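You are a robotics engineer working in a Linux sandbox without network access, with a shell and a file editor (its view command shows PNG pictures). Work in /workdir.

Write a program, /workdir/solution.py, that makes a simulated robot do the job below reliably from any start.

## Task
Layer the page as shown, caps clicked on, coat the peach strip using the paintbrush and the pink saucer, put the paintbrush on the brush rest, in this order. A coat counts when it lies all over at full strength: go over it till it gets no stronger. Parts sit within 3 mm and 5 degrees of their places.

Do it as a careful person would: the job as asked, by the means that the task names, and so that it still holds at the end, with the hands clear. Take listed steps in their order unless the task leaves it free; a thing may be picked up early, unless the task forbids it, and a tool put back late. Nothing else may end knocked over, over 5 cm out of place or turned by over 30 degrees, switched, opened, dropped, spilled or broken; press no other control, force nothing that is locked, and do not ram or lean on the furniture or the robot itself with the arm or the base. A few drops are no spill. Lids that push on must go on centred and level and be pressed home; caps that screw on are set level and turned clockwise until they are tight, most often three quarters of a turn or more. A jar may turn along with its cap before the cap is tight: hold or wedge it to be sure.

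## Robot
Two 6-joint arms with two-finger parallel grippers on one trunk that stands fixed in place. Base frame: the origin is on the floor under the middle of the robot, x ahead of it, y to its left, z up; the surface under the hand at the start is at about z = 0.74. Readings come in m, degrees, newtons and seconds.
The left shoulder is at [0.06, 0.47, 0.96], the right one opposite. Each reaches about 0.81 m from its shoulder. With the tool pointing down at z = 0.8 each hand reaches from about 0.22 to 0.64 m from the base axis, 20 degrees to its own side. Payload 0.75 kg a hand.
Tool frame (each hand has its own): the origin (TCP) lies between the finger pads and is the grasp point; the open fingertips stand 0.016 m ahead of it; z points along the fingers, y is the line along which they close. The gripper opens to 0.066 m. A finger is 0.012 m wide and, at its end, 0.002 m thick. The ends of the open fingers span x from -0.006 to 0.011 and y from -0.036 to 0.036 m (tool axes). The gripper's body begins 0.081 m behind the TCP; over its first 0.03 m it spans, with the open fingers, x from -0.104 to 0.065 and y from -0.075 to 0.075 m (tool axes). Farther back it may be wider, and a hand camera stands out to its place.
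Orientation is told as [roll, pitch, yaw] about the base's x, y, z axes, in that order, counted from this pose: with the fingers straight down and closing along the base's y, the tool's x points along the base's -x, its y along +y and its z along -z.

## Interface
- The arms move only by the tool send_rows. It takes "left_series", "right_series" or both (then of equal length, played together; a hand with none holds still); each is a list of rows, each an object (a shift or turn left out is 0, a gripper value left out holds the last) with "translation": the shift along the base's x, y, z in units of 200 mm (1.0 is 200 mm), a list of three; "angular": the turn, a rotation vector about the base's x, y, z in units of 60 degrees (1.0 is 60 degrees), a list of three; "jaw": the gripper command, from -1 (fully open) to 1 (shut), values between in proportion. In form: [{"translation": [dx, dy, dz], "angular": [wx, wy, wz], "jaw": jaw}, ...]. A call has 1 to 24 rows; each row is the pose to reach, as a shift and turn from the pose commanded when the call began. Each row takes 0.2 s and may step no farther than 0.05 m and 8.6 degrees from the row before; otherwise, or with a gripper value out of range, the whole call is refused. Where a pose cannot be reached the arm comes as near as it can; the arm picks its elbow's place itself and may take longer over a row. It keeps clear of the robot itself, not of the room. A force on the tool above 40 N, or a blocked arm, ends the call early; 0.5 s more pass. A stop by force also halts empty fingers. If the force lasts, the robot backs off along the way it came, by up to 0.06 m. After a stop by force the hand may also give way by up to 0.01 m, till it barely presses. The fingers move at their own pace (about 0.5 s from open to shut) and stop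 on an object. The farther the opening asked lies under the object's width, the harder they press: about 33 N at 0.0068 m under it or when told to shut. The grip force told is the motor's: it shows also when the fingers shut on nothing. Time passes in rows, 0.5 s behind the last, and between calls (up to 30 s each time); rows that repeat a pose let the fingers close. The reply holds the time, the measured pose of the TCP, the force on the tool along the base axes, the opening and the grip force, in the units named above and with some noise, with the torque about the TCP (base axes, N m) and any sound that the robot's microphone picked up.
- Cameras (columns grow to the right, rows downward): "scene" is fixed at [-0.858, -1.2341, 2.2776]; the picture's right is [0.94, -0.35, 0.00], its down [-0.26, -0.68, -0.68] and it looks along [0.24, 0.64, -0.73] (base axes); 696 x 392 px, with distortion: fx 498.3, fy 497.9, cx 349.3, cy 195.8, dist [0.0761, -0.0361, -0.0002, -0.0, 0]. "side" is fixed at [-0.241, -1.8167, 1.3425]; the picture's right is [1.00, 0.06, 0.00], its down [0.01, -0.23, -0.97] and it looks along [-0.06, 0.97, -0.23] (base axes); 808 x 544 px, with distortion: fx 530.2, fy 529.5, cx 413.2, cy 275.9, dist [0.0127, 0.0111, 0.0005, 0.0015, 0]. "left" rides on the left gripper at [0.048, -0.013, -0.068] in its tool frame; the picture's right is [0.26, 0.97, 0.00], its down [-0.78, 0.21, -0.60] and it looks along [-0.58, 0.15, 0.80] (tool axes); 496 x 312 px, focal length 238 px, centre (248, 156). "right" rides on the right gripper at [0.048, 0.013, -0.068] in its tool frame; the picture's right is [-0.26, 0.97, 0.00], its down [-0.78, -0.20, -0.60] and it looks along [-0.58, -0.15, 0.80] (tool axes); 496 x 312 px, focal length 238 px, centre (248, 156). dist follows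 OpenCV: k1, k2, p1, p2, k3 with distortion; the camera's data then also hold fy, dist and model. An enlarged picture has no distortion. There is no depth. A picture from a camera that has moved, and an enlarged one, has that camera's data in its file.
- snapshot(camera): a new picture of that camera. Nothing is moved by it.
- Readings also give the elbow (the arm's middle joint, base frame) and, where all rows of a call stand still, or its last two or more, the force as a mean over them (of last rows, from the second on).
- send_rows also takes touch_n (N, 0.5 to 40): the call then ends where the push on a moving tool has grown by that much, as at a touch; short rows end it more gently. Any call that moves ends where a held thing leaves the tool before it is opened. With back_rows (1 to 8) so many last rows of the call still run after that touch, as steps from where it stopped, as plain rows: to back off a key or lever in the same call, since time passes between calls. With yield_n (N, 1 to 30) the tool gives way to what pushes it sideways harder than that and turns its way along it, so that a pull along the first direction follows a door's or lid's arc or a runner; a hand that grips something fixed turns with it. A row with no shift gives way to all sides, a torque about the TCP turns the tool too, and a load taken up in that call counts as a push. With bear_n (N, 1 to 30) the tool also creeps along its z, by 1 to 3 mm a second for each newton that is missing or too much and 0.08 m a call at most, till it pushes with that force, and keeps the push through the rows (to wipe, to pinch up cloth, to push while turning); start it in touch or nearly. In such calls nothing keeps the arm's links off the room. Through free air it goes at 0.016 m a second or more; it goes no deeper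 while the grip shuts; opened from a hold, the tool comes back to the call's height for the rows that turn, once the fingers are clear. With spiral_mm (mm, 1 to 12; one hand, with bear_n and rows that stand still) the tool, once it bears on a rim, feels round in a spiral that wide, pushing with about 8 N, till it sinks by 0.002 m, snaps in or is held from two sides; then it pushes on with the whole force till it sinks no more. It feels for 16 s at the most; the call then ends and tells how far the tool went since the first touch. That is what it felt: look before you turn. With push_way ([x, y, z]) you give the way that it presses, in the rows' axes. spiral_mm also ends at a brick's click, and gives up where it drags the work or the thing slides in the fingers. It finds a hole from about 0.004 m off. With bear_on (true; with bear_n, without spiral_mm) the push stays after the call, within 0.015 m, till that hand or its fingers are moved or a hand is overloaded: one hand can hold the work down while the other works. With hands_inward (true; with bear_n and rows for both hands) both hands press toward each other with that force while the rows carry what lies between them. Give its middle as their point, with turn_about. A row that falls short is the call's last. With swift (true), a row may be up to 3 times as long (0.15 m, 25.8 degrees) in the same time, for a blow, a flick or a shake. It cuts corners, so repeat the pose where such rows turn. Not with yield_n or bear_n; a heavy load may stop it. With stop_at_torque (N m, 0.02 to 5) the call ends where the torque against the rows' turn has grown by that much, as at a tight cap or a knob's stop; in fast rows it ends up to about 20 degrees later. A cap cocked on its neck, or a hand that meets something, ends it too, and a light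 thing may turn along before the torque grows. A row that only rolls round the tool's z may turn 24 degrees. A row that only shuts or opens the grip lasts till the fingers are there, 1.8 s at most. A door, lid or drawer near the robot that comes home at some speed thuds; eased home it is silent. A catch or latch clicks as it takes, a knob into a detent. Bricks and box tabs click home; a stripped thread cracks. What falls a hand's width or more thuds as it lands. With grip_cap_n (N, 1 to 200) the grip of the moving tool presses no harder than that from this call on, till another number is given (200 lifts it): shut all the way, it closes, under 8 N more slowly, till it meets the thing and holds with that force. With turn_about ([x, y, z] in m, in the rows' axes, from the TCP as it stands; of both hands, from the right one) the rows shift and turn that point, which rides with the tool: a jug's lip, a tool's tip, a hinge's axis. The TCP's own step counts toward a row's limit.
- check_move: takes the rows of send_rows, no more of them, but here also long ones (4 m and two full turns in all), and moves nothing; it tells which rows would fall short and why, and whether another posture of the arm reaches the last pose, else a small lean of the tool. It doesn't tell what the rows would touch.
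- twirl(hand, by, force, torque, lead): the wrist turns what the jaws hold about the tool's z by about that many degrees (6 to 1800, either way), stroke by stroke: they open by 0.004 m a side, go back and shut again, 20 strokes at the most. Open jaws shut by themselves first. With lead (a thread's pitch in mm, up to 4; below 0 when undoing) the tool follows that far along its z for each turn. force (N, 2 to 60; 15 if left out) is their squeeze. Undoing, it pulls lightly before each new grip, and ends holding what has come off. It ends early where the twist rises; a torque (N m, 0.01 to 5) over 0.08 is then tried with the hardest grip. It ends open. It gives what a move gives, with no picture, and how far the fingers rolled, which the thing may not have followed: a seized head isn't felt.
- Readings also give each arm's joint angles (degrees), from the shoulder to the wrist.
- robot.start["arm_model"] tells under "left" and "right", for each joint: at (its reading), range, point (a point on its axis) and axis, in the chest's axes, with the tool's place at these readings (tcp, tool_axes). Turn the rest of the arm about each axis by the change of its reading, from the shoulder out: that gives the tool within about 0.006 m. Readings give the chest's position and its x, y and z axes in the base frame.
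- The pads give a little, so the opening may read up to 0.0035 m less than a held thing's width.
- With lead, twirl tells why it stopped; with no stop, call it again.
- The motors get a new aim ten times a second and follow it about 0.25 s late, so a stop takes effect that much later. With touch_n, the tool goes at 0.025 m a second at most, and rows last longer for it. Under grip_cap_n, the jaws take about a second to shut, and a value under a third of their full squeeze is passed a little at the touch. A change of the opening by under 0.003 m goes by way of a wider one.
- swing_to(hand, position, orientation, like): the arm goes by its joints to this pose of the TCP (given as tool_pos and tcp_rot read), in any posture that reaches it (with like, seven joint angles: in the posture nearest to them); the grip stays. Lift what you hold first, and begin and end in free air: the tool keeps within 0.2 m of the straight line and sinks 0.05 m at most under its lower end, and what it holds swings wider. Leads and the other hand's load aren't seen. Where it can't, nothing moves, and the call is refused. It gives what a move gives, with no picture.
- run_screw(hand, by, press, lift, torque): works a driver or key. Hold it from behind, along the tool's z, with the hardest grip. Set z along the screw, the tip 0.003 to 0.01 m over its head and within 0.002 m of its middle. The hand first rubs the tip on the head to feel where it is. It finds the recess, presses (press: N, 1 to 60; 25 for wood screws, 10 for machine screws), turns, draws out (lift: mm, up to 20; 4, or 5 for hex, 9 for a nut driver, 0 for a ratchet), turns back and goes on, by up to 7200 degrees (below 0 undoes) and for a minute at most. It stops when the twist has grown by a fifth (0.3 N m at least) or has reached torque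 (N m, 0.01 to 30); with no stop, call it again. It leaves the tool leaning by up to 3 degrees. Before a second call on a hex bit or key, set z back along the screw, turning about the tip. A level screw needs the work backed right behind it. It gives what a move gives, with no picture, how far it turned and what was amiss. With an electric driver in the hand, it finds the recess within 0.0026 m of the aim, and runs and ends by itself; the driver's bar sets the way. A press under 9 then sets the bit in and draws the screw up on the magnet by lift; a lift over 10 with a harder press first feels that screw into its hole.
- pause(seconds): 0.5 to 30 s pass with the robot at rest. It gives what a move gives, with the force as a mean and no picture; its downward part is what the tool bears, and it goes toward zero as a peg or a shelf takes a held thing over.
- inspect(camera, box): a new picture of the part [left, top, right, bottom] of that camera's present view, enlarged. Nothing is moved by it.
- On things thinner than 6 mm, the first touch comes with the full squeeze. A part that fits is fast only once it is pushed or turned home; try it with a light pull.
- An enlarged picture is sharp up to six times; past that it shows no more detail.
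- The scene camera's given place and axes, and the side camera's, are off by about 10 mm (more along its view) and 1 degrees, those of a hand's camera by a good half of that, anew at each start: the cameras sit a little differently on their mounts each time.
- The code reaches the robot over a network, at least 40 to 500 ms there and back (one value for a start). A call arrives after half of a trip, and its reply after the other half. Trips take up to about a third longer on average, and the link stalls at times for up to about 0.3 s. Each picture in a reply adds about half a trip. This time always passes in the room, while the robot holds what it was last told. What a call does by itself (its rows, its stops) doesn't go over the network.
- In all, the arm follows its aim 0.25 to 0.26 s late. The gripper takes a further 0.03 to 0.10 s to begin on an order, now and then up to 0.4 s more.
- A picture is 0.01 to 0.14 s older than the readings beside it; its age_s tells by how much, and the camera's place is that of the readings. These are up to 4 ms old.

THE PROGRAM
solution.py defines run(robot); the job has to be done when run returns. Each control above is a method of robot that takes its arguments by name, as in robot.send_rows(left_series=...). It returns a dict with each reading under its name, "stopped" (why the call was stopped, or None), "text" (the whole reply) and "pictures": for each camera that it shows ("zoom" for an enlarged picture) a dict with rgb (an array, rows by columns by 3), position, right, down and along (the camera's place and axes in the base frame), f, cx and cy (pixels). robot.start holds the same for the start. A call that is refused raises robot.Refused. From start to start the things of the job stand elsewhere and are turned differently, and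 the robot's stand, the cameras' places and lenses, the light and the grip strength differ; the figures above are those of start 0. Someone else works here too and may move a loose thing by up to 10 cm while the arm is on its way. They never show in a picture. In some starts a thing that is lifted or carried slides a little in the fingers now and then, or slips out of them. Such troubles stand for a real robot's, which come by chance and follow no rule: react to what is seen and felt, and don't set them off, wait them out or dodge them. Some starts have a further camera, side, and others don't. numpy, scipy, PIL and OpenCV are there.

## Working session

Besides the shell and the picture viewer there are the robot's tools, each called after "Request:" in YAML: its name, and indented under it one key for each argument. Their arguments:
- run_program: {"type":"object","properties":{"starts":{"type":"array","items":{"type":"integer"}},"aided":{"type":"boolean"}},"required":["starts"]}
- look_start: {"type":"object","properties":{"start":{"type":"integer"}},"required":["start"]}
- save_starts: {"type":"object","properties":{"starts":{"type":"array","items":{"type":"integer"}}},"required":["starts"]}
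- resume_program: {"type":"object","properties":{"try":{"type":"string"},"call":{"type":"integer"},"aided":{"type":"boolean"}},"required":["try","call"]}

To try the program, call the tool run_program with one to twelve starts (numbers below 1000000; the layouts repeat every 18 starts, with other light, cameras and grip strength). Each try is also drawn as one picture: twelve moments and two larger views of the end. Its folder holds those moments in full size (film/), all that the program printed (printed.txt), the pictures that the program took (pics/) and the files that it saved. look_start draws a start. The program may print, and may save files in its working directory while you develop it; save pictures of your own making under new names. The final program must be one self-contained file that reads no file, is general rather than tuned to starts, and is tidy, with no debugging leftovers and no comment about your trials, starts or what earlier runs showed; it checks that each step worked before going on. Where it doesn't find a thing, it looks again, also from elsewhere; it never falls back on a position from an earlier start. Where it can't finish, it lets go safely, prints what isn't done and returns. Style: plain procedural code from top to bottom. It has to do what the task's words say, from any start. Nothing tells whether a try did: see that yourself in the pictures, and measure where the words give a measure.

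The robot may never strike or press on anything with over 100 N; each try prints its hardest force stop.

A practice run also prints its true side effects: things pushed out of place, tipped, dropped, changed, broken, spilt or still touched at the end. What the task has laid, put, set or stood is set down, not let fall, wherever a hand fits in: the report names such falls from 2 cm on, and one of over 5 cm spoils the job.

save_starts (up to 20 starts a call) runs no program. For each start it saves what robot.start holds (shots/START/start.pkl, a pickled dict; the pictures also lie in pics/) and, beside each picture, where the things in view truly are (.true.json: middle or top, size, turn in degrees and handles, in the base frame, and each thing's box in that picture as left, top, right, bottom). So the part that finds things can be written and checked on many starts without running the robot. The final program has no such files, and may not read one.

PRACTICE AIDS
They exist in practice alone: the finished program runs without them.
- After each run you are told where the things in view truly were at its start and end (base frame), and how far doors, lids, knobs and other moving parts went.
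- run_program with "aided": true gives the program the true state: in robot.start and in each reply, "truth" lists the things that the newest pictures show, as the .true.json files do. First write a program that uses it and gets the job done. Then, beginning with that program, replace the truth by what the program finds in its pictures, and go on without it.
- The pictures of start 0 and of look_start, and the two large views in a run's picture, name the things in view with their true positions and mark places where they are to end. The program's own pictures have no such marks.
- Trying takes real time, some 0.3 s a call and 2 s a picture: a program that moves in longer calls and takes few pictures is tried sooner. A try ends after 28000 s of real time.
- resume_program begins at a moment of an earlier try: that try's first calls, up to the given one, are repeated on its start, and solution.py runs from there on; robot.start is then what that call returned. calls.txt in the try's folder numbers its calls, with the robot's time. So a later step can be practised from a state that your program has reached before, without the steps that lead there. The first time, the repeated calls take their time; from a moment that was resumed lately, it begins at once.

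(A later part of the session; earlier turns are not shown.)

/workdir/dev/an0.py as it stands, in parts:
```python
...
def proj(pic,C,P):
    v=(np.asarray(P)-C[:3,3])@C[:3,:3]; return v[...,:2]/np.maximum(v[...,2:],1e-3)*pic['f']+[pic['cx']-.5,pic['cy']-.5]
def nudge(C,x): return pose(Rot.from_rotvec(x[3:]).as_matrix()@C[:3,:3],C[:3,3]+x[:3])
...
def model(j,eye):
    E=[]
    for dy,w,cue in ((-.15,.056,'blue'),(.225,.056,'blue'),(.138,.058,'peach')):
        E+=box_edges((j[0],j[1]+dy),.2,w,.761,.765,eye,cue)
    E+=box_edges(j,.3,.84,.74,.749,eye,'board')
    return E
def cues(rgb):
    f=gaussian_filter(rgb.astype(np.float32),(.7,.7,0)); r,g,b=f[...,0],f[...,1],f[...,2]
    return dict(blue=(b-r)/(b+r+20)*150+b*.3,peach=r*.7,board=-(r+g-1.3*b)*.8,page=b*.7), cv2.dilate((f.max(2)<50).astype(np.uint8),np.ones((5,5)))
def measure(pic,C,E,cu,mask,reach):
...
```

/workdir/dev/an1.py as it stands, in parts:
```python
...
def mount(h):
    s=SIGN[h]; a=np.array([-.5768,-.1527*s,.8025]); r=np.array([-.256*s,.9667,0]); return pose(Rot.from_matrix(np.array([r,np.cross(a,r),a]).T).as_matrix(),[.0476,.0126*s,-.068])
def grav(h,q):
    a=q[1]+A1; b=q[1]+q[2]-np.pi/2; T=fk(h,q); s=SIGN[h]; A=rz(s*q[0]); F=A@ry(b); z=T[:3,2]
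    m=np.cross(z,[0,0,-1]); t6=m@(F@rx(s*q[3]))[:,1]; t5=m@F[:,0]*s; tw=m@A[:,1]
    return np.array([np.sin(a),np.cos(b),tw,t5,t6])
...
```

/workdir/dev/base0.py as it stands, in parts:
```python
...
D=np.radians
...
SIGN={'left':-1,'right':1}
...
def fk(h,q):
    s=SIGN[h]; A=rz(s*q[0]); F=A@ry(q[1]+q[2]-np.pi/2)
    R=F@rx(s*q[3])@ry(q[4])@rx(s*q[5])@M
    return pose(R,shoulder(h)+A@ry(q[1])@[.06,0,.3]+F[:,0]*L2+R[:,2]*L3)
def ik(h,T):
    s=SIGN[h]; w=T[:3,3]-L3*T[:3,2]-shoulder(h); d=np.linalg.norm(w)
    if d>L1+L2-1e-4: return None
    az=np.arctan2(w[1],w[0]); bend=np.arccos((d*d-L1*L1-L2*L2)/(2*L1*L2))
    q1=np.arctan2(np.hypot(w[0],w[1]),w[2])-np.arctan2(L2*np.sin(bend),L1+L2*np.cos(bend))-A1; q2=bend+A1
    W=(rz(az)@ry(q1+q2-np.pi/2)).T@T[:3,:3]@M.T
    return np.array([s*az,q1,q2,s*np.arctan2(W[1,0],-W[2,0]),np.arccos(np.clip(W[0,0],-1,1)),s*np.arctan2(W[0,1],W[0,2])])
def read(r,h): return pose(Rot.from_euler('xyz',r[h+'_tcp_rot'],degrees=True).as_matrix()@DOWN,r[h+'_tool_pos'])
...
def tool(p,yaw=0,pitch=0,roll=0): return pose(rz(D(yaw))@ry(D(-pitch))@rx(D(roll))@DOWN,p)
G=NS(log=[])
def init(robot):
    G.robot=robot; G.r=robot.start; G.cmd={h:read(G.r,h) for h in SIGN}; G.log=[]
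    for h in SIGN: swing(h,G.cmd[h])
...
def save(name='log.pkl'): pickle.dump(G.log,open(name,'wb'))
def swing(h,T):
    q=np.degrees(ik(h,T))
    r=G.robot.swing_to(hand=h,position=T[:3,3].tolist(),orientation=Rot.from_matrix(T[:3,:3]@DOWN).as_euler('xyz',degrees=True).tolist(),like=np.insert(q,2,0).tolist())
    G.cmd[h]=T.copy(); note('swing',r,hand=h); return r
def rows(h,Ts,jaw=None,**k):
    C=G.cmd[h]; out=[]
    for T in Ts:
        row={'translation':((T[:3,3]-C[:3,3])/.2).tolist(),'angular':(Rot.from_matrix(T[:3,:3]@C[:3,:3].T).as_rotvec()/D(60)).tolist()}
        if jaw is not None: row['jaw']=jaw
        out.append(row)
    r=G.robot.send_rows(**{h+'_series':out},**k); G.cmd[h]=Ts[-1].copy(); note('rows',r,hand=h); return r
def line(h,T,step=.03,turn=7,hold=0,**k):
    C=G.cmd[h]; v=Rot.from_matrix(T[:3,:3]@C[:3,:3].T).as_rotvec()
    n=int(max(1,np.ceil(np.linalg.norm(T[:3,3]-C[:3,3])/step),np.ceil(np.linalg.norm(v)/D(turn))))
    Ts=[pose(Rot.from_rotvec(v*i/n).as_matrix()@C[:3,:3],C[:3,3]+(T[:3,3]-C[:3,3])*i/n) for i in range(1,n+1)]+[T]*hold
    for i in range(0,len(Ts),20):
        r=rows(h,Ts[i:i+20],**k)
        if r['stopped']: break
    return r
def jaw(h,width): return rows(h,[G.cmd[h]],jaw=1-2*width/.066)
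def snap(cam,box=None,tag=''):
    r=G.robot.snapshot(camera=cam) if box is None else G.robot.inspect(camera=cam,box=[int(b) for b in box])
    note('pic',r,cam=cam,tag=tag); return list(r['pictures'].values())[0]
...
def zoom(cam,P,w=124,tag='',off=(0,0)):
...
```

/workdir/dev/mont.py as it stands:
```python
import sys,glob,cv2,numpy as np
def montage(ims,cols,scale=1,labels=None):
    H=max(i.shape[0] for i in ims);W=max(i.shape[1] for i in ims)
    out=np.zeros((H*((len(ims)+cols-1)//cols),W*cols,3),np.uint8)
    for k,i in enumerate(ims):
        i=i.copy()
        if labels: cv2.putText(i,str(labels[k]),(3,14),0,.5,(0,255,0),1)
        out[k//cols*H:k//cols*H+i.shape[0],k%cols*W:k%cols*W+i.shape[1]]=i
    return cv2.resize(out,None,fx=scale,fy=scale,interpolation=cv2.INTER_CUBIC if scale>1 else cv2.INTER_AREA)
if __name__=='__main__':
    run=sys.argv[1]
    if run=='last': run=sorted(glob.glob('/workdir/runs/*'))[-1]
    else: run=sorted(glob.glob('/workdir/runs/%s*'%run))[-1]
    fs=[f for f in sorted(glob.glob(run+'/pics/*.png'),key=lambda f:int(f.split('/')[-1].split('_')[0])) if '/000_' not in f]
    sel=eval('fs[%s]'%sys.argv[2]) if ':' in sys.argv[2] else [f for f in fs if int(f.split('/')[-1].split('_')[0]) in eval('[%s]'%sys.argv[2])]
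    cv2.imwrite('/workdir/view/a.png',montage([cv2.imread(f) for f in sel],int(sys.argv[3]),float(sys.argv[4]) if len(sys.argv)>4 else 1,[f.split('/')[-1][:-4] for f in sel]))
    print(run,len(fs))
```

```bash
cd /workdir/dev && cat > e3.py <<'E'
def run(robot):
    init(robot)
    h='left'
    swing('right',tool([.30,-.3,1.0]))
    T0=tool([.39,.05,.86],yaw=0,pitch=0)
    swing(h,T0)
    for w in (.066,.045,.025,.008):
        jaw(h,w); snap(h,tag='fingers')
        for s in (-1,1):
            T=read(G.r,h); zoom(h,T[:3,3]+T[:3,:3]@[.003,s*w/2,.014],w=100,tag='tip',off=(-8,-10))
    jaw(h,.066)
    swing(h,tool([.37,.05,.85],yaw=0,pitch=0))
    q0=ik(h,G.cmd[h])
    for j,amp in ((0,.8),(1,1.6),(2,1.2),(3,1.5),(4,1.5),(5,2.5)):
        for k in (1,.5,0,-.25,-.5,-1,-.5,0,.25,.5,1,0):
            q=q0.copy(); q[j]+=D(amp*k)
            rows(h,[fk(h,q)]*3); snap(h,tag='step%d'%j)
    save()
E
cat base0.py e3.py > ../solution.py
```

```text
(no output)
```

Request:
run_program:
  starts: [0]
  aided: true

```text
start 0: the program ran to its end; ended at 139 s after 166 calls; force stops 0; side effects: none; picture: runs/007_start0/film.png
truly, at the start (base frame, m): blue strip middle [0.44, 0.275, 0.763], turned -90.0 degrees; blue strip middle [0.44, -0.1, 0.763], turned -90.0 degrees; black strip middle [0.44, 0.355, 0.763], turned -90.0 degrees; black strip middle [0.44, 0.425, 0.763], turned -90.0 degrees; peach strip middle [0.44, 0.188, 0.763], turned -90.0 degrees; post cap middle [0.461, -0.264, 0.755], turned 53.0 degrees; post cap middle [0.576, -0.062, 0.755], turned -141.0 degrees; post cap middle [0.283, 0.088, 0.747], turned 86.0 degrees; post cap middle [0.49, -0.226, 0.755], turned -106.0 degrees; post cap middle [0.407, -0.405, 0.746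], turned 103.0 degrees; paintbrush middle [0.514, -0.193, 0.769], turned 171.0 degrees; pink saucer middle [0.496, -0.38, 0.753], turned 12.0 degrees; brush rest top [0.415, -0.185, 0.765], turned 90.0 degrees; paintbrush bristles middle [0.41, -0.177, 0.773], turned to 0.1 degrees (shut -45.0, open 45.0); journal with brass posts middle [0.44, 0.05, 0.765], turned -90.0 degrees; brown work board middle [0.44, 0.05, 0.755], turned -90.0 degrees
truly, at the end (base frame, m): blue strip middle [0.44, 0.275, 0.763], turned -90.0 degrees; blue strip middle [0.44, -0.1, 0.763], turned -90.0 degrees; black strip middle [0.44, 0.355, 0.763], turned -90.0 degrees; black strip middle [0.44, 0.425, 0.763], turned -90.0 degrees; peach strip middle [0.44, 0.188, 0.763], turned -90.0 degrees; post cap middle [0.461, -0.264, 0.755], turned 53.0 degrees; post cap middle [0.576, -0.062, 0.755], turned -141.0 degrees; post cap middle [0.49, -0.226, 0.755], turned -106.0 degrees; post cap middle [0.407, -0.405, 0.746], turned 103.0 degrees; paintbrush middle [0.514, -0.193, 0.769], turned 171.0 degrees; pink saucer middle [0.496, -0.38, 0.753], turned 12.0 degrees; brush rest top [0.415, -0.185, 0.765], turned 90.0 degrees; journal with brass posts middle [0.44, 0.05, 0.765], turned -90.0 degrees; brown work board middle [0.44, 0.05, 0.755], turned -90.0 degrees; paintbrush bristles middle [0.41, -0.177, 0.773], turned to 0.1 degrees (shut -45.0, open 45.0); leaflet middle [0.751, 0.047, 0.873], turned -83.0 degrees
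truly, parts that move: paintbrush bristles turns from -45 (shut) to 45 (open) degrees: 0.1 at the start, 0.1 to 0.1 on the way, 0.1 at the end
```

```bash
cd /workdir; python3 dev/mont.py last :12 3; cd dev; cat > an5.py <<'E'
from an0 import *
from an1 import mount
import glob
log=pickle.load(open(sorted(glob.glob('../runs/*/log.pkl'))[-1],'rb'))
h='left'; off=D([1.47,.18,.02,-3.69,-.84,.18]); X=nudge(mount(h),np.r_[.0025,.0013,.0101,D([-.59,-.21,-.18])])
for j in range(6):
    es=[e for e in log if e.get('tag')=='step%d'%j]; ref=None; print('joint',j)
    for e in es:
        pic=list(e['r']['pictures'].values())[0]; q=ik(h,read(e['state'],h)); qc=ik(h,e['cmd'][h]); C=fk(h,q+off)@X
        g=cv2.cvtColor(pic['rgb'],cv2.COLOR_RGB2GRAY)
        if ref is None:
            m=cv2.erode((pic['rgb'].max(2)>70).astype(np.uint8),np.ones((21,21))); m[230:]=0
            p=cv2.goodFeaturesToTrack(g,150,.01,6,mask=m); ray=np.c_[(p[:,0]-[247.5,155.5])/238,np.ones(len(p))]@C[:3,:3].T
            P=C[:3,3]+ray*((.76-C[2,3])/ray[:,2:]); ref=(g,q,qc)
        u0=proj(pic,C,P).astype(np.float32)[:,None]
        u,st,_=cv2.calcOpticalFlowPyrLK(ref[0],g,p,u0.copy(),winSize=(15,15),maxLevel=1,flags=cv2.OPTFLOW_USE_INITIAL_FLOW)
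        def f(x):
            return np.r_[(proj(pic,fk(h,q+off+x)@X,P)-u[:,0]).ravel(),x*100]
        s=least_squares(f,np.zeros(6),loss='cauchy',f_scale=.2)
        print('  cmd %.2f read %.2f'%(np.degrees(qc-ref[2])[j],np.degrees(q-ref[1])[j]),'cmd-read',np.degrees(qc-q).round(2),'px',np.median(u[:,0]-u0[:,0],0).round(2),'play',np.degrees(s.x).round(2))
E
python3 an5.py
```

```text
/workdir/runs/007_start0 84
joint 0
  cmd 0.00 read 0.00 cmd-read [ 0.26 -2.08 -0.03 -0.06 -0.17  0.1 ] px [0. 0.] play [0. 0. 0. 0. 0. 0.]
  cmd -0.40 read -0.02 cmd-read [-0.12 -2.03 -0.06  0.03 -0.13  0.09] px [-0.08 -0.29] play [ 0.   -0.02 -0.02  0.    0.05 -0.07]
  cmd -0.80 read -0.26 cmd-read [-0.28 -2.02  0.01  0.11 -0.14  0.1 ] px [-0.5 -0.4] play [-0.02 -0.02 -0.03  0.    0.1  -0.02]
  cmd -1.00 read -0.75 cmd-read [ 0.01 -1.97 -0.01 -0.18 -0.14  0.19] px [-0.79 -1.1 ] play [-0.   -0.03 -0.   -0.11  0.07 -0.03]
  cmd -1.20 read -0.76 cmd-read [-0.18 -1.9  -0.14 -0.1  -0.02  0.17] px [-0.65 -0.4 ] play [-0.   -0.03 -0.02 -0.03  0.11 -0.04]
  cmd -1.60 read -1.08 cmd-read [-0.26 -1.9  -0.17  0.07  0.13  0.13] px [-2.15 -0.82] play [-0.07 -0.07  0.03  0.04  0.21 -0.13]
  cmd -1.20 read -1.12 cmd-read [ 0.18 -1.89 -0.11  0.02 -0.21 -0.01] px [-0.38 -0.61] play [-0.02 -0.09  0.02  0.04  0.09 -0.16]
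  cmd -0.80 read -0.50 cmd-read [-0.04 -1.79 -0.23  0.13  0.01 -0.17] px [-0.56 -0.77] play [ 0.03 -0.12  0.08 -0.01  0.04 -0.1 ]
  cmd -0.60 read -0.50 cmd-read [ 0.16 -1.78 -0.22  0.13 -0.02 -0.17] px [-0.34 -0.14] play [ 0.02 -0.09  0.05 -0.04  0.03  0.04]
  cmd -0.40 read -0.25 cmd-read [ 0.11 -1.69 -0.27  0.19 -0.14 -0.23] px [-0.38 -0.32] play [-0.03 -0.05  0.02  0.03  0.04 -0.06]
  cmd 0.00 read 0.12 cmd-read [ 0.14 -1.7  -0.19 -0.19 -0.23 -0.07] px [-0.7  -0.53] play [-0.   -0.05 -0.04  0.    0.14 -0.  ]
  cmd -0.80 read -0.35 cmd-read [-0.19 -1.67 -0.28 -0.08  0.03 -0.05] px [-0.75 -0.63] play [ 0.03 -0.07  0.02 -0.02  0.09 -0.03]
joint 1
  cmd 0.00 read 0.00 cmd-read [-0.05 -0.4  -0.23  0.03  0.01  0.06] px [0. 0.] play [0. 0. 0. 0. 0. 0.]
  cmd -0.80 read 0.06 cmd-read [-0.06 -1.25 -0.23 -0.14 -0.06  0.21] px [-0.08 -0.62] play [-0.01 -0.03 -0.04 -0.02  0.06  0.04]
  cmd -1.60 read 0.04 cmd-read [-0.07 -2.04 -0.21  0.01 -0.11  0.15] px [ 0.26 -0.69] play [-0.01 -0.05 -0.01  0.    0.   -0.  ]
  cmd -2.00 read -0.19 cmd-read [-0.03 -2.2  -0.33 -0.08 -0.29  0.22] px [ 0.42 -0.73] play [-0.   -0.05 -0.09 -0.    0.09  0.  ]
  cmd -2.40 read -0.57 cmd-read [-0.06 -2.23  0.01 -0.05 -0.36  0.17] px [-0.24 -0.91] play [-0.03 -0.11 -0.01  0.    0.06 -0.02]
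  cmd -3.20 read -1.17 cmd-read [-0.05 -2.42  0.17 -0.05 -0.63  0.18] px [ 0.24 -0.8 ] play [-0.01 -0.11 -0.02 -0.    0.05 -0.02]
  cmd -2.40 read -1.20 cmd-read [-0.05 -1.59  0.02  0.1  -0.03  0.22] px [ 0.15 -0.45] play [ 0.02 -0.1  -0.03 -0.01  0.09  0.05]
  cmd -1.60 read -1.20 cmd-read [-0.04 -0.79  0.02  0.08 -0.17  0.04] px [ 0.65 -0.55] play [-0.03 -0.18  0.    0.09  0.05  0.02]
  cmd -1.20 read -1.17 cmd-read [-0.01 -0.42 -0.09  0.01  0.05 -0.02] px [-0.04 -0.56] play [ 0.05 -0.09 -0.   -0.09  0.05  0.04]
  cmd -0.80 read -0.64 cmd-read [-0.05 -0.55 -0.17  0.11 -0.14 -0.07] px [-0.17 -0.11] play [-0.04 -0.11  0.01  0.11  0.08 -0.07]
  cmd 0.00 read 0.02 cmd-read [-0.04 -0.41 -0.3   0.09  0.02 -0.05] px [ 0.21 -0.4 ] play [-0.01 -0.01 -0.1   0.03  0.12 -0.03]
  cmd -1.60 read -0.22 cmd-read [-0.02 -1.78 -0.99  0.02  0.55 -0.01] px [ 0.21 -0.24] play [-0.   -0.01 -0.05  0.    0.06  0.02]
joint 2
  cmd 0.00 read 0.00 cmd-read [-0.01 -1.77 -0.57  0.02  0.32  0.02] px [0. 0.] play [0. 0. 0. 0. 0. 0.]
  cmd -0.60 read -0.28 cmd-read [-0.04 -1.67 -0.89  0.06  0.22 -0.02] px [ 0.35 -0.02] play [ 0.02  0.01 -0.03 -0.01 -0.01  0.03]
  cmd -1.20 read -0.79 cmd-read [-0.02 -1.67 -0.98  0.04  0.07 -0.01] px [0.58 0.32] play [ 0.01  0.03 -0.03  0.02 -0.05 -0.  ]
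  cmd -1.50 read -1.02 cmd-read [-0.03 -1.63 -1.05  0.02  0.16 -0.02] px [-0.17  0.08] play [-0.01  0.01 -0.01  0.02  0.03 -0.06]
  cmd -1.80 read -1.56 cmd-read [-0.03 -1.58 -0.81  0.03  0.07 -0.03] px [0.13 0.03] play [ 0.02  0.01 -0.01 -0.02  0.02 -0.07]
  cmd -2.40 read -1.83 cmd-read [-0.03 -1.59 -1.14 -0.01  0.03 -0.01] px [ 0.28 -0.15] play [ 0.02 -0.02 -0.02 -0.02  0.02 -0.09]
  cmd -1.80 read -1.81 cmd-read [-0.06 -1.48 -0.57  0.05 -0.13 -0.07] px [ 0.24 -0.05] play [ 0.05  0.02 -0.06 -0.06  0.05  0.03]
  cmd -1.20 read -1.38 cmd-read [-0.07 -1.48 -0.39  0.09  0.07 -0.09] px [0.31 0.21] play [ 0.03  0.05 -0.05 -0.01  0.01  0.01]
  cmd -0.90 read -0.93 cmd-read [-0.09 -1.46 -0.55 -0.11  0.25 -0.13] px [-0.17 -0.24] play [ 0.01  0.02 -0.04 -0.04  0.06 -0.02]
  cmd -0.60 read -0.88 cmd-read [-0.13 -1.42 -0.29 -0.02  0.31 -0.2 ] px [ 0.03 -0.64] play [ 0.02  0.02  0.   -0.05 -0.    0.  ]
  cmd 0.00 read -0.62 cmd-read [-0.11 -1.45  0.05 -0.05 -0.04 -0.17] px [0.14 0.1 ] play [-0.05 -0.05 -0.01  0.13  0.01 -0.1 ]
  cmd -1.20 read -1.35 cmd-read [-0.07 -1.41 -0.42 -0.06  0.05 -0.04] px [-0.25 -0.14] play [-0.01 -0.04 -0.02  0.04  0.08 -0.05]
joint 3
  cmd 0.00 read 0.00 cmd-read [-0.08 -1.39 -0.43  0.3   0.14 -0.05] px [0. 0.] play [0. 0. 0. 0. 0. 0.]
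  cmd -0.75 read -0.24 cmd-read [-0.05 -1.35 -0.51 -0.21  0.21  0.  ] px [-0.26  0.74] play [ 0.06 -0.01  0.01 -0.    0.04  0.05]
  cmd -1.50 read -1.20 cmd-read [-0.08 -1.33 -0.49  0.   -0.04 -0.06] px [0.4  0.17] play [ 0.06 -0.03  0.06 -0.04 -0.08  0.  ]
  cmd -1.88 read -1.44 cmd-read [-0.04 -1.26 -0.6  -0.13  0.04 -0.01] px [0.07 0.59] play [ 0.05  0.01 -0.04 -0.01  0.06  0.07]
  cmd -2.25 read -1.97 cmd-read [-0.06 -1.3  -0.48  0.02 -0.04 -0.22] px [0.01 0.52] play [ 0.02 -0.05  0.06  0.04 -0.04 -0.01]
  cmd -3.00 read -2.45 cmd-read [-0.05 -1.24 -0.54 -0.25  0.03 -0.09] px [-0.21  0.3 ] play [ 0.02 -0.   -0.02 -0.02  0.04  0.05]
  cmd -2.25 read -1.83 cmd-read [-0.07 -1.21 -0.54 -0.12 -0.05  0.12] px [0.2  0.04] play [ 0.02 -0.01  0.01 -0.02 -0.03  0.03]
  cmd -1.50 read -1.21 cmd-read [-0.06 -1.28 -0.32  0.01 -0.26  0.15] px [-0.01  0.78] play [ 0.07  0.02  0.04 -0.02  0.03 -0.06]
  cmd -1.13 read -1.14 cmd-read [-0.03 -1.22 -0.36  0.32 -0.2   0.1 ] px [-0.16  0.29] play [ 0.02 -0.03  0.03 -0.01 -0.    0.03]
  cmd -0.75 read -0.60 cmd-read [-0.08 -1.21 -0.37  0.15 -0.19 -0.06] px [0.29 0.17] play [ 0.04 -0.07  0.07  0.02 -0.05 -0.08]
  cmd 0.00 read 0.08 cmd-read [-0.07 -1.22 -0.3   0.22 -0.23 -0.02] px [0.16 0.11] play [ 0.01 -0.03  0.03  0.01 -0.03 -0.01]
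  cmd -1.50 read -0.87 cmd-read [-0.03 -1.14 -0.37 -0.33 -0.09  0.1 ] px [0.23 0.22] play [ 0.03  0.04 -0.08 -0.01  0.07 -0.  ]
joint 4
  cmd 0.00 read 0.00 cmd-read [-0.03 -1.18 -0.23 -0.13 -0.29  0.06] px [0. 0.] play [0. 0. 0. 0. 0. 0.]
  cmd -0.75 read -0.32 cmd-read [-0.01 -1.23 -0.08 -0.06 -0.72  0.14] px [-0.47  0.35] play [-0.01 -0.03  0.04  0.04  0.02  0.01]
  cmd -1.50 read -1.07 cmd-read [-0.04 -1.26 -0.02 -0.01 -0.72  0.08] px [-0.42  0.12] play [-0.02 -0.04  0.07  0.04 -0.02 -0.06]
  cmd -1.87 read -1.76 cmd-read [-0.07 -1.18 -0.09  0.1  -0.4   0.1 ] px [-0.2   0.35] play [-0.03  0.02  0.03  0.04  0.   -0.05]
  cmd -2.25 read -2.00 cmd-read [-0.05 -1.16 -0.14  0.06 -0.53  0.13] px [-0.47 -0.02] play [-0.03 -0.01  0.07 -0.   -0.03 -0.01]
  cmd -3.00 read -2.70 cmd-read [-0.06 -1.2  -0.08  0.02 -0.59  0.03] px [-0.2  -0.43] play [-0.11 -0.01 -0.02  0.11  0.02 -0.1 ]
  cmd -2.25 read -2.70 cmd-read [-0.06 -1.17 -0.1   0.02  0.16  0.04] px [-0.2  -0.09] play [-0.08  0.    0.01  0.05  0.   -0.06]
  cmd -1.50 read -1.99 cmd-read [-0.05 -1.18 -0.24  0.03  0.2   0.05] px [ 0.   -0.22] play [-0.02 -0.01  0.    0.01 -0.   -0.04]
  cmd -1.12 read -1.45 cmd-read [-0.05 -1.21 -0.16  0.03  0.03  0.05] px [-0.15 -0.05] play [-0.04 -0.02  0.02  0.05  0.01 -0.07]
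  cmd -0.75 read -1.39 cmd-read [-0.05 -1.15 -0.67  0.03  0.35  0.07] px [-0.21  0.64] play [-0.01  0.01  0.03  0.09  0.03 -0.14]
  cmd 0.00 read -0.33 cmd-read [-0.06 -1.17 -0.46  0.04  0.05  0.06] px [-0.33  0.09] play [-0.05 -0.03  0.06  0.07 -0.03 -0.06]
  cmd -1.50 read -1.39 cmd-read [-0.03 -1.16 -0.44 -0.01 -0.4   0.09] px [-0.1  -0.09] play [-0.01  0.01 -0.01 -0.01  0.01 -0.04]
joint 5
  cmd 0.00 read 0.00 cmd-read [-0.04 -1.18 -0.22  0.02 -0.4   0.27] px [0. 0.] play [0. 0. 0. 0. 0. 0.]
  cmd -1.25 read -0.80 cmd-read [-0.04 -1.13 -0.33  0.01 -0.13 -0.18] px [-0.15 -0.12] play [ 0.01  0.01 -0.04 -0.03  0.07 -0.03]
  cmd -2.50 read -1.65 cmd-read [-0.   -1.18 -0.3  -0.03 -0.01 -0.58] px [ 0.08 -0.43] play [ 0.06 -0.02 -0.04 -0.1   0.07  0.01]
  cmd -3.12 read -2.84 cmd-read [ 0.04 -1.17 -0.26 -0.15 -0.05 -0.02] px [ 0.13 -0.37] play [ 0.08 -0.03 -0.02 -0.13  0.05  0.09]
  cmd -3.75 read -3.50 cmd-read [ 0.05 -1.15 -0.27 -0.04 -0.01  0.02] px [-0.12 -0.17] play [ 0.05 -0.   -0.07 -0.09  0.11  0.03]
  cmd -5.00 read -4.79 cmd-read [ 0.03 -1.15  0.14 -0.04 -0.05  0.05] px [-0.84  0.15] play [-0.   -0.01  0.11 -0.05 -0.06 -0.04]
  cmd -3.75 read -3.63 cmd-read [ 0.06 -1.16  0.16 -0.09 -0.2   0.14] px [ 0.05 -0.14] play [-0.03 -0.03  0.02  0.01 -0.03  0.03]
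  cmd -2.50 read -2.34 cmd-read [ 0.06 -1.15  0.13 -0.11 -0.18  0.1 ] px [-0.11 -0.24] play [ 0.06  0.   -0.02 -0.14  0.04  0.  ]
  cmd -1.87 read -1.90 cmd-read [ 0.04 -1.19  0.18 -0.06 -0.27  0.29] px [ 0.13 -0.23] play [ 0.03 -0.02  0.   -0.05  0.01 -0.06]
  cmd -1.25 read -0.85 cmd-read [ 0.02 -1.14  0.1   0.   -0.18 -0.13] px [ 0.09 -0.23] play [-0.02  0.   -0.07  0.03  0.08 -0.05]
  cmd 0.00 read 0.03 cmd-read [ 0.02 -1.14  0.1  -0.02 -0.18  0.24] px [-0.1  -0.17] play [-0.01  0.05 -0.13  0.03  0.15 -0.05]
  cmd -2.50 read -1.60 cmd-read [ 0.04 -1.19  0.17 -0.07 -0.26 -0.63] px [-0.17 -0.2 ] play [ 0.03  0.01 -0.06 -0.05  0.1  -0.01]
```

View /workdir/view/a.png

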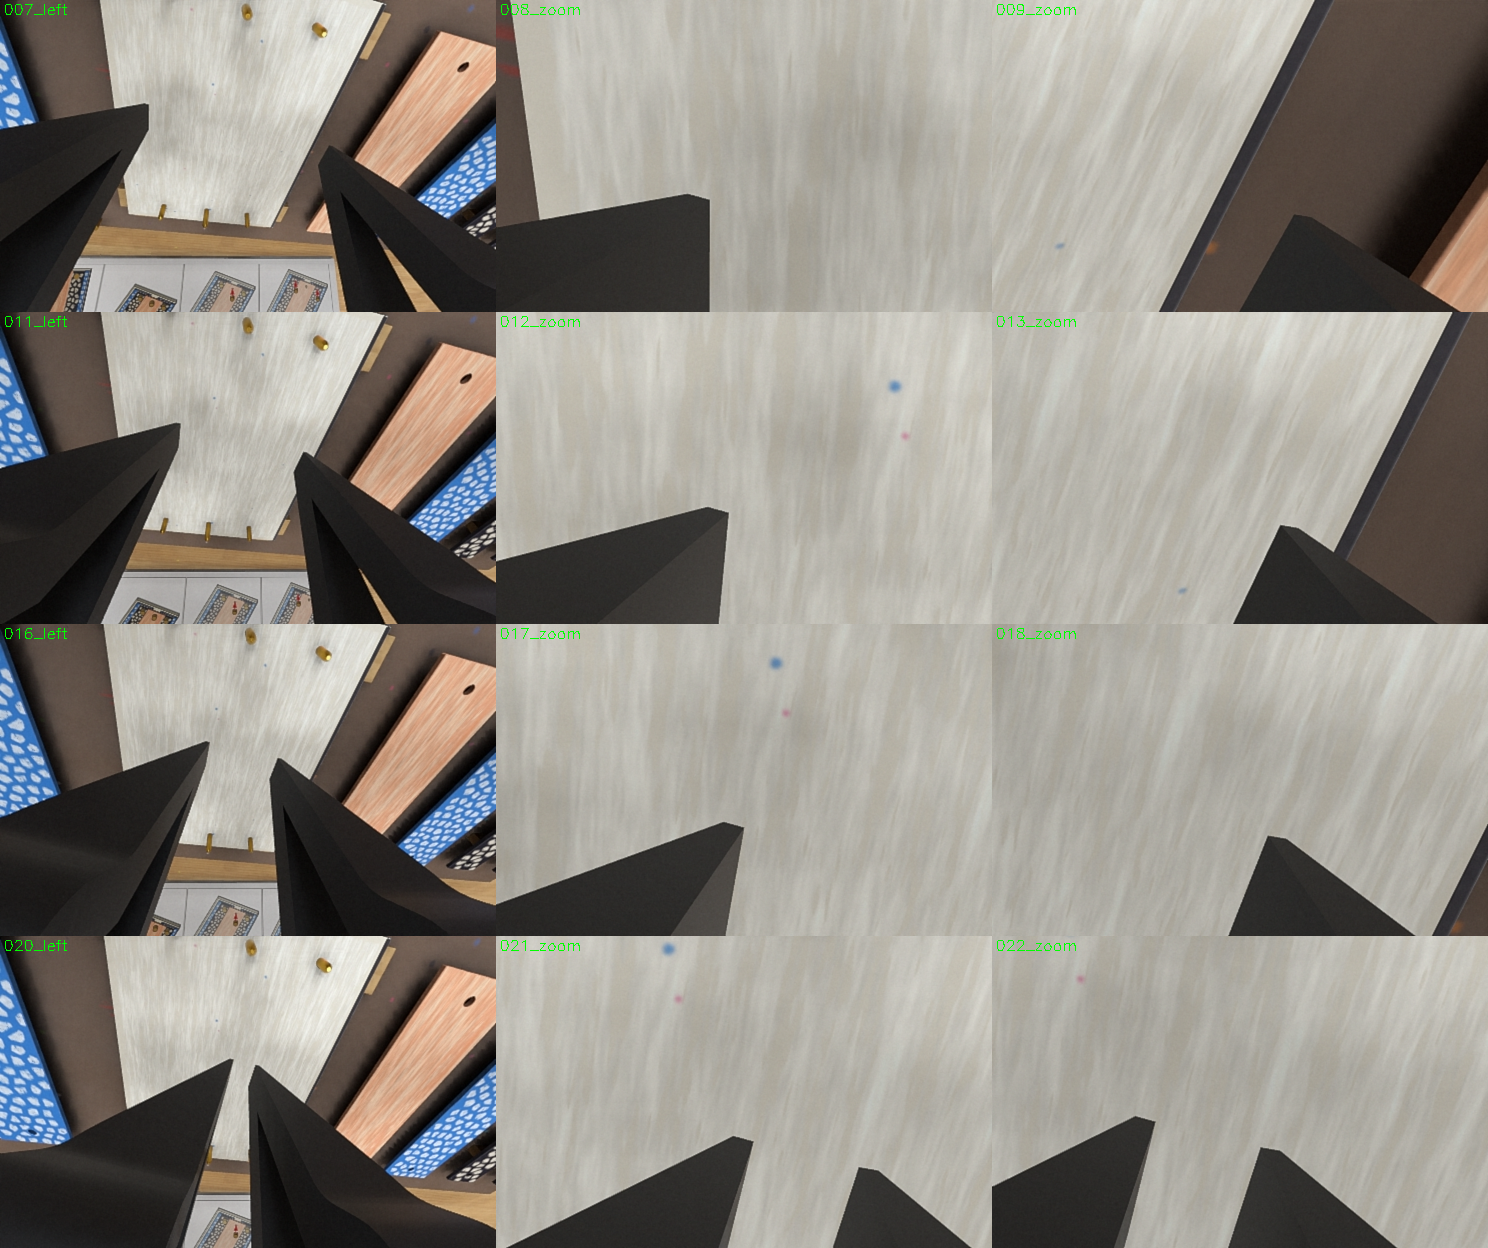

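```bash
cd /workdir/dev && cat > an6.py <<'E'
from an0 import *
from an1 import mount,grav
def jac(h,q):
    T=fk(h,q); J=np.zeros((6,6))
    for j in range(6):
        T2=fk(h,q+np.eye(6)[j]*1e-5); J[:3,j]=(T2[:3,3]-T[:3,3])/1e-5; J[3:,j]=Rot.from_matrix(T2[:3,:3]@T[:3,:3].T).as_rotvec()/1e-5
    return J
if __name__=='__main__':
  for h in SIGN:
    rowsv=[]
    for run in ('005','006','007'):
        log=pickle.load(open(f'../runs/{run}_start0/log.pkl','rb'))
        for e in log[3:]:
            st=e['state']
            if e['kind'] in('rows','pause') and h+'_mean force' in st:
                q=ik(h,read(st,h)); qc=ik(h,e['cmd'][h]); tau=jac(h,q).T@np.r_[st[h+'_mean force'],st[h+'_wrist_torque']]
                if not rowsv or abs(qc-rowsv[-1][3]).max()>1e-4: rowsv.append((np.degrees(qc-q),tau,grav(h,q),qc))
    d=np.array([r[0] for r in rowsv]);t=np.array([r[1] for r in rowsv]);g=np.array([r[2] for r in rowsv])
    for j,cols in enumerate(([],[0,1,2],[1,2],[3],[4],[])):
        A=np.c_[t[:,j],g[:,cols]]; x=np.linalg.lstsq(A,d[:,j],rcond=None)[0]
        print(h,j,len(d),'deg/Nm, grav',x.round(3),'res',(A@x-d[:,j]).std().round(3),'tau range',np.percentile(t[:,j],[5,95]).round(2))
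E
python3 an6.py
cat > an7.py <<'E'
from an0 import *
from an1 import mount
# bundle both arms on run 006, then measure the journal
out=pickle.load(open('cal0.pkl','rb')); cal={}
for h in SIGN:
    data=[]
    for e,C,res,sd in out:
        if e['cam']!=h: continue
        pic=list(e['r']['pictures'].values())[0]; cu,mask=cues(pic['rgb']); m=measure(pic,C,model((.44,.05),C[:3,3]),cu,mask,2)
        data.append((pic,m,ik(h,read(e['state'],h))))
    f=lambda x:np.r_[np.concatenate([((proj(p,fk(h,q+x[:6])@nudge(mount(h),x[6:]),m[:,:3])-m[:,3:5])*m[:,5:]).sum(1) for p,m,q in data]),x/.05]
    cal[h]=least_squares(f,np.zeros(12),loss='soft_l1',f_scale=.5).x
pickle.dump(cal,open('cal0x.pkl','wb'))
def ortho(pic,C,x0,x1,y0,y1,z,res):
    X,Y=np.meshgrid(np.arange(x1,x0,-res),np.arange(y1,y0,-res),indexing='ij'); u=proj(pic,C,np.stack([X,Y,X*0+z],-1)).astype(np.float32)
    return cv2.remap(pic['rgb'][...,::-1],u[...,0],u[...,1],cv2.INTER_CUBIC)
# page rectangle
def page(x):
    hx,hy0,hy1,z=x; c=np.array([[.44-hx,.05-hy0,z],[.44+hx,.05-hy0,z],[.44+hx,.05+hy1,z],[.44-hx,.05+hy1,z]])
    return [(c[i]*.95+.05*c[(i+1)%4],c[i]*.05+.95*c[(i+1)%4],np.array(n,float),'page') for i,n in enumerate([(0,-1,0),(1,0,0),(0,1,0),(-1,0,0)])]
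x=np.array([.105,.073,.073,.761])
for reach in (4,3,2):
    ms=[]
    for e,C,res,sd in out:
        pic=list(e['r']['pictures'].values())[0]; cu,mask=cues(pic['rgb'])
        for k,E in enumerate(page(x)):
            if (C[:3,3]-E[0])@E[2]>0: continue
            m=measure(pic,C,[E],cu,mask,reach)
            if len(m): ms.append((pic,C,k,m))
    def f(x):
        o=[]
        for pic,C,k,m in ms:
            P=m[:,:3].copy(); P[:,2]=x[3]; P[:,1-k%2]=[.05-x[1],.44+x[0],.05+x[2],.44-x[0]][k]; o.append(((proj(pic,C,P)-m[:,3:5])*m[:,5:]).sum(1))
        return np.concatenate(o)
    s=least_squares(f,x,loss='cauchy',f_scale=.3); x=s.x; print(x,np.median(abs(s.fun)))
# posts: axis lines
def brass(rgb):
    f=rgb.astype(np.float32); return np.clip((f[...,0]-f[...,2])/(f[...,0]+10),0,1)
for px,py in ((-.083,-.042),(-.083,0),(-.083,.042),(.083,-.042),(.083,0),(.083,.042)):
    sc=np.zeros((41,41))
    X,Y=np.meshgrid(.44+px+np.linspace(-.01,.01,41),.05+py+np.linspace(-.01,.01,41),indexing='ij')
    for e,C,res,sd in out:
        pic=list(e['r']['pictures'].values())[0]; b=gaussian_filter(brass(pic['rgb']),1)
        for z in (.763,.768,.773):
            u=proj(pic,C,np.stack([X,Y,X*0+z],-1)); sc+=map_coordinates(b,[u[...,1],u[...,0]],order=1)
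    w=np.maximum(sc-sc.max()*.9,0); c=np.array([(w*X).sum(),(w*Y).sum()])/w.sum(); zs=np.arange(.754,.786,.002); pr=0
    for e,C,res,sd in out:
        pic=list(e['r']['pictures'].values())[0]; u=proj(pic,C,np.c_[np.tile(c,(len(zs),1)),zs]); pr=pr+map_coordinates(brass(pic['rgb']),[u[:,1],u[:,0]],order=1)
    print((c-[.44,.05]).round(4),(pr/pr.max()).round(1))
E
python3 an7.py
```

```text
left 0 93 deg/Nm, grav [-0.069] res 0.091 tau range [-0.21  0.19]
left 1 93 deg/Nm, grav [-0.413 -0.103 -1.228  0.09 ] res 0.506 tau range [-0.21  0.67]
left 2 93 deg/Nm, grav [-0.22  -0.369 -0.418] res 0.312 tau range [-1.04  1.06]
left 3 93 deg/Nm, grav [-0.601 -0.63 ] res 0.116 tau range [-0.08  0.08]
left 4 93 deg/Nm, grav [-0.001 -0.137] res 0.252 tau range [-0.81  0.72]
left 5 93 deg/Nm, grav [-0.789] res 0.189 tau range [-0.03  0.03]
right 0 21 deg/Nm, grav [-0.198] res 0.124 tau range [-0.22  0.3 ]
right 1 21 deg/Nm, grav [-0.452  0.613 -1.187 -1.77 ] res 0.579 tau range [-0.5   0.57]
right 2 21 deg/Nm, grav [-0.198 -0.475  0.309] res 0.128 tau range [-1.13  1.15]
right 3 21 deg/Nm, grav [ 0.26  -0.957] res 0.164 tau range [-0.09  0.07]
right 4 21 deg/Nm, grav [-0.067 -0.612] res 0.158 tau range [-0.81  0.99]
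right 5 21 deg/Nm, grav [4.409] res 0.22 tau range [-0.02  0.03]
[0.1051 0.0728 0.0703 0.7611] 0.35778127922296704
[0.105  0.0728 0.0699 0.7611] 0.38175297459951973
[0.105  0.0729 0.07   0.7611] 0.33745711436924525
[-0.0863 -0.0405] [0.4 0.6 0.7 0.8 0.9 0.9 1.  1.  1.  0.9 0.8 0.6 0.5 0.4 0.3 0.3 0.3]
[-0.0863 -0.0007] [0.4 0.5 0.6 0.8 0.9 0.9 1.  1.  1.  1.  1.  0.9 0.7 0.6 0.4 0.3 0.3]
[-0.0863  0.0386] [0.3 0.5 0.6 0.7 0.9 1.  1.  1.  0.9 0.9 0.7 0.5 0.4 0.3 0.2 0.1 0.1]
[ 0.0859 -0.0404] [0.2 0.2 0.4 0.7 0.9 1.  1.  1.  1.  1.  0.8 0.6 0.4 0.3 0.3 0.3 0.4]
[ 0.0872 -0.0002] [0.2 0.2 0.5 0.7 0.9 1.  1.  1.  1.  1.  1.  0.9 0.8 0.6 0.5 0.4 0.4]
[0.0862 0.0398] [0.2 0.2 0.3 0.6 0.9 1.  1.  1.  1.  1.  0.8 0.6 0.4 0.4 0.4 0.4 0.4]
```

```bash
cd /workdir/dev && cat > e4.py <<'E'
def run(robot):
    init(robot)
    h='left'
    swing('right',tool([.30,-.3,1.0]))
    swing(h,tool([.45,.10,.85],yaw=0,pitch=15))
    q0=ik(h,G.cmd[h]); out={}
    def go(seq):
        r=rows(h,[fk(h,q0+D(np.array(d))) for d in seq]); return np.degrees(ik(h,read(r,h))-q0)
    amp=np.array([.05,.12,.08,.08,.08,.1])
    out['ramp']=[(k*amp,go([k*amp])) for k in list(range(0,16))+list(range(16,-16,-1))+list(range(-16,0))]
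    rng=np.random.default_rng(1); bias=np.array([0,-1.25,-.5,0,-.15,0]); band=np.array([.2,.85,.4,.25,.35,.3])
    q=go([bias]*2); 
    for name in ('pulse','hold','ramp3'):
        out[name]=[]
        for i in range(45):
            e=rng.uniform(-.15,.5,6); s=rng.choice([-1,1],6); c=q+bias+s*(band+e); end=q+bias+s*np.maximum(e,0)
            mid=q+bias+s*band*.8
            q2=go({'pulse':[c,end],'hold':[c,c,c,end],'ramp3':[mid,mid+(c-mid)/3,mid+(c-mid)*2/3,c,c,end]}[name]); out[name].append((s,e,q2-q)); q=q2
    pickle.dump(out,open('log.pkl','wb'))
E
cat base0.py e4.py > ../solution.py
```

```text
(no output)
```

Request:
run_program:
  starts: [0,5]
  aided: true

```text
start 0: the program ran to its end; ended at 280 s after 204 calls; force stops 0; side effects: none; picture: runs/008_start0/film.png
truly, at the start (base frame, m): blue strip middle [0.44, 0.275, 0.763], turned -90.0 degrees; blue strip middle [0.44, -0.1, 0.763], turned -90.0 degrees; black strip middle [0.44, 0.355, 0.763], turned -90.0 degrees; black strip middle [0.44, 0.425, 0.763], turned -90.0 degrees; peach strip middle [0.44, 0.188, 0.763], turned -90.0 degrees; post cap middle [0.461, -0.264, 0.755], turned 53.0 degrees; post cap middle [0.576, -0.062, 0.755], turned -141.0 degrees; post cap middle [0.283, 0.088, 0.747], turned 86.0 degrees; post cap middle [0.49, -0.226, 0.755], turned -106.0 degrees; post cap middle [0.407, -0.405, 0.746], turned 103.0 degrees; paintbrush middle [0.514, -0.193, 0.769], turned 171.0 degrees; pink saucer middle [0.496, -0.38, 0.753], turned 12.0 degrees; brush rest top [0.415, -0.185, 0.765], turned 90.0 degrees; paintbrush bristles middle [0.41, -0.177, 0.773], turned to 0.1 degrees (shut -45.0, open 45.0); journal with brass posts middle [0.44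, 0.05, 0.765], turned -90.0 degrees; brown work board middle [0.44, 0.05, 0.755], turned -90.0 degrees
truly, at the end (base frame, m): blue strip middle [0.44, 0.275, 0.763], turned -90.0 degrees; blue strip middle [0.44, -0.1, 0.763], turned -90.0 degrees; black strip middle [0.44, 0.355, 0.763], turned -90.0 degrees; black strip middle [0.44, 0.425, 0.763], turned -90.0 degrees; peach strip middle [0.44, 0.188, 0.763], turned -90.0 degrees; post cap middle [0.461, -0.264, 0.755], turned 53.0 degrees; post cap middle [0.283, 0.088, 0.747], turned 86.0 degrees; post cap middle [0.49, -0.226, 0.755], turned -106.0 degrees; post cap middle [0.407, -0.405, 0.746], turned 103.0 degrees; paintbrush middle [0.514, -0.193, 0.769], turned 171.0 degrees; pink saucer middle [0.496, -0.38, 0.753], turned 12.0 degrees; brush rest top [0.415, -0.185, 0.765], turned 90.0 degrees; journal with brass posts middle [0.44, 0.05, 0.765], turned -90.0 degrees; brown work board middle [0.44, 0.05, 0.755], turned -90.0 degrees; paintbrush bristles middle [0.41, -0.177, 0.773], turned to 0.1 degrees (shut -45.0, open 45.0); leaflet middle [0.751, 0.047, 0.873], turned -83.0 degrees
truly, parts that move: paintbrush bristles turns from -45 (shut) to 45 (open) degrees: 0.1 at the start, 0.1 to 0.1 on the way, 0.1 at the end

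start 5: the program ran to its end; ended at 293 s after 204 calls; force stops 0; side effects: none; picture: runs/008_start5/film.png
truly, at the start (base frame, m): blue strip middle [0.49, 0.325, 0.763], turned -90.0 degrees; blue strip middle [0.49, -0.05, 0.763], turned -90.0 degrees; black strip middle [0.49, 0.405, 0.763], turned -90.0 degrees; black strip middle [0.49, 0.475, 0.763], turned -90.0 degrees; peach strip middle [0.49, 0.238, 0.763], turned -90.0 degrees; post cap middle [0.35, -0.151, 0.755], turned -38.0 degrees; post cap middle [0.459, -0.158, 0.755], turned 164.0 degrees; post cap middle [0.345, -0.277, 0.755], turned -168.0 degrees; post cap middle [0.635, -0.116, 0.755], turned 89.0 degrees; post cap middle [0.476, 0.0, 0.755], turned -128.0 degrees; paintbrush middle [0.573, -0.145, 0.756], turned -141.0 degrees; pink saucer middle [0.522, -0.335, 0.752], turned 40.0 degrees; brush rest top [0.465, -0.135, 0.765], turned 90.0 degrees; journal with brass posts middle [0.49, 0.1, 0.765], turned -90.0 degrees; brown work board middle [0.49, 0.1, 0.755], turned -90.0 degrees; paintbrush bristles middle [0.491, -0.211, 0.754], turned to 0.1 degrees (shut -45.0, open 45.0)
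truly, at the end (base frame, m): blue strip middle [0.49, 0.325, 0.763], turned -90.0 degrees; blue strip middle [0.49, -0.05, 0.763], turned -90.0 degrees; black strip middle [0.49, 0.405, 0.763], turned -90.0 degrees; black strip middle [0.49, 0.475, 0.763], turned -90.0 degrees; peach strip middle [0.49, 0.238, 0.763], turned -90.0 degrees; post cap middle [0.35, -0.151, 0.755], turned -38.0 degrees; post cap middle [0.459, -0.158, 0.755], turned 164.0 degrees; post cap middle [0.345, -0.277, 0.755], turned -168.0 degrees; post cap middle [0.482, -0.416, 0.746], turned -142.0 degrees; post cap middle [0.476, 0.0, 0.755], turned -128.0 degrees; paintbrush middle [0.573, -0.145, 0.756], turned -141.0 degrees; pink saucer middle [0.522, -0.335, 0.752], turned 40.0 degrees; brush rest top [0.465, -0.135, 0.765], turned 90.0 degrees; journal with brass posts middle [0.49, 0.1, 0.765], turned -90.0 degrees; brown work board middle [0.49, 0.1, 0.755], turned -90.0 degrees; leaflet middle [0.778, 0.169, 0.873], turned -91.0 degrees
truly, parts that move: paintbrush bristles turns from -45 (shut) to 45 (open) degrees: 0.1 at the start, 0.1 to 0.1 on the way, 0.1 at the end
```

```bash
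cd /workdir/dev; python3 -c "import matplotlib" ; cat > plot.py <<'E'
import numpy as np,cv2
def plot(series,xr,yr,title='',size=(250,200),lines=False):
    im=np.full((size[1],size[0],3),255,np.uint8); f=lambda x,y:(int((x-xr[0])/(xr[1]-xr[0])*size[0]),int((yr[1]-y)/(yr[1]-yr[0])*size[1]))
    cv2.line(im,f(xr[0],0),f(xr[1],0),(180,)*3);cv2.line(im,f(0,yr[0]),f(0,yr[1]),(180,)*3);cv2.line(im,f(-9,-9),f(9,9),(220,)*3)
    for (x,y),c in zip(series,[(255,0,0),(0,0,255),(0,150,0),(0,150,255),(255,0,255),(0,0,0)]*9):
        for i,(a,b) in enumerate(zip(x,y)):
            cv2.circle(im,f(a,b),2,c,-1)
            if lines and i: cv2.line(im,f(x[i-1],y[i-1]),f(a,b),c)
    cv2.putText(im,title,(3,12),0,.4,(0,0,0)); cv2.rectangle(im,(0,0),(size[0]-1,size[1]-1),(0,0,0)); return im
E
python3 - <<'E'
import pickle,glob
from plot import *
from mont import montage
logs=[pickle.load(open(f,'rb')) for f in sorted(glob.glob('../runs/*/log.pkl'))[-2:]]
ims=[]
for j in range(6):
    ims.append(plot([([a[j] for a,b in o['ramp']],[b[j]-o['ramp'][0][1][j] for a,b in o['ramp']]) for o in logs],*(2*[np.array([-1,1])*[.9,2,1.4,1.4,1.4,1.7][j]]),'ramp %d'%j,lines=True))
for name in ('pulse','hold','ramp3'):
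    for j in range(6):
        ims.append(plot([([e[j] for s,e,d in o[name] if s[j]==k],[d[j]*s[j] for s,e,d in o[name] if s[j]==k]) for o in logs for k in (1,-1)],(-.2,.6),(-.2,.8),name+str(j)))
cv2.imwrite('../view/a.png',montage(ims,6))
E
```

```text
Traceback (most recent call last):
  File "<string>", line 1, in <module>
    import matplotlib
ModuleNotFoundError: No module named 'matplotlib'
```

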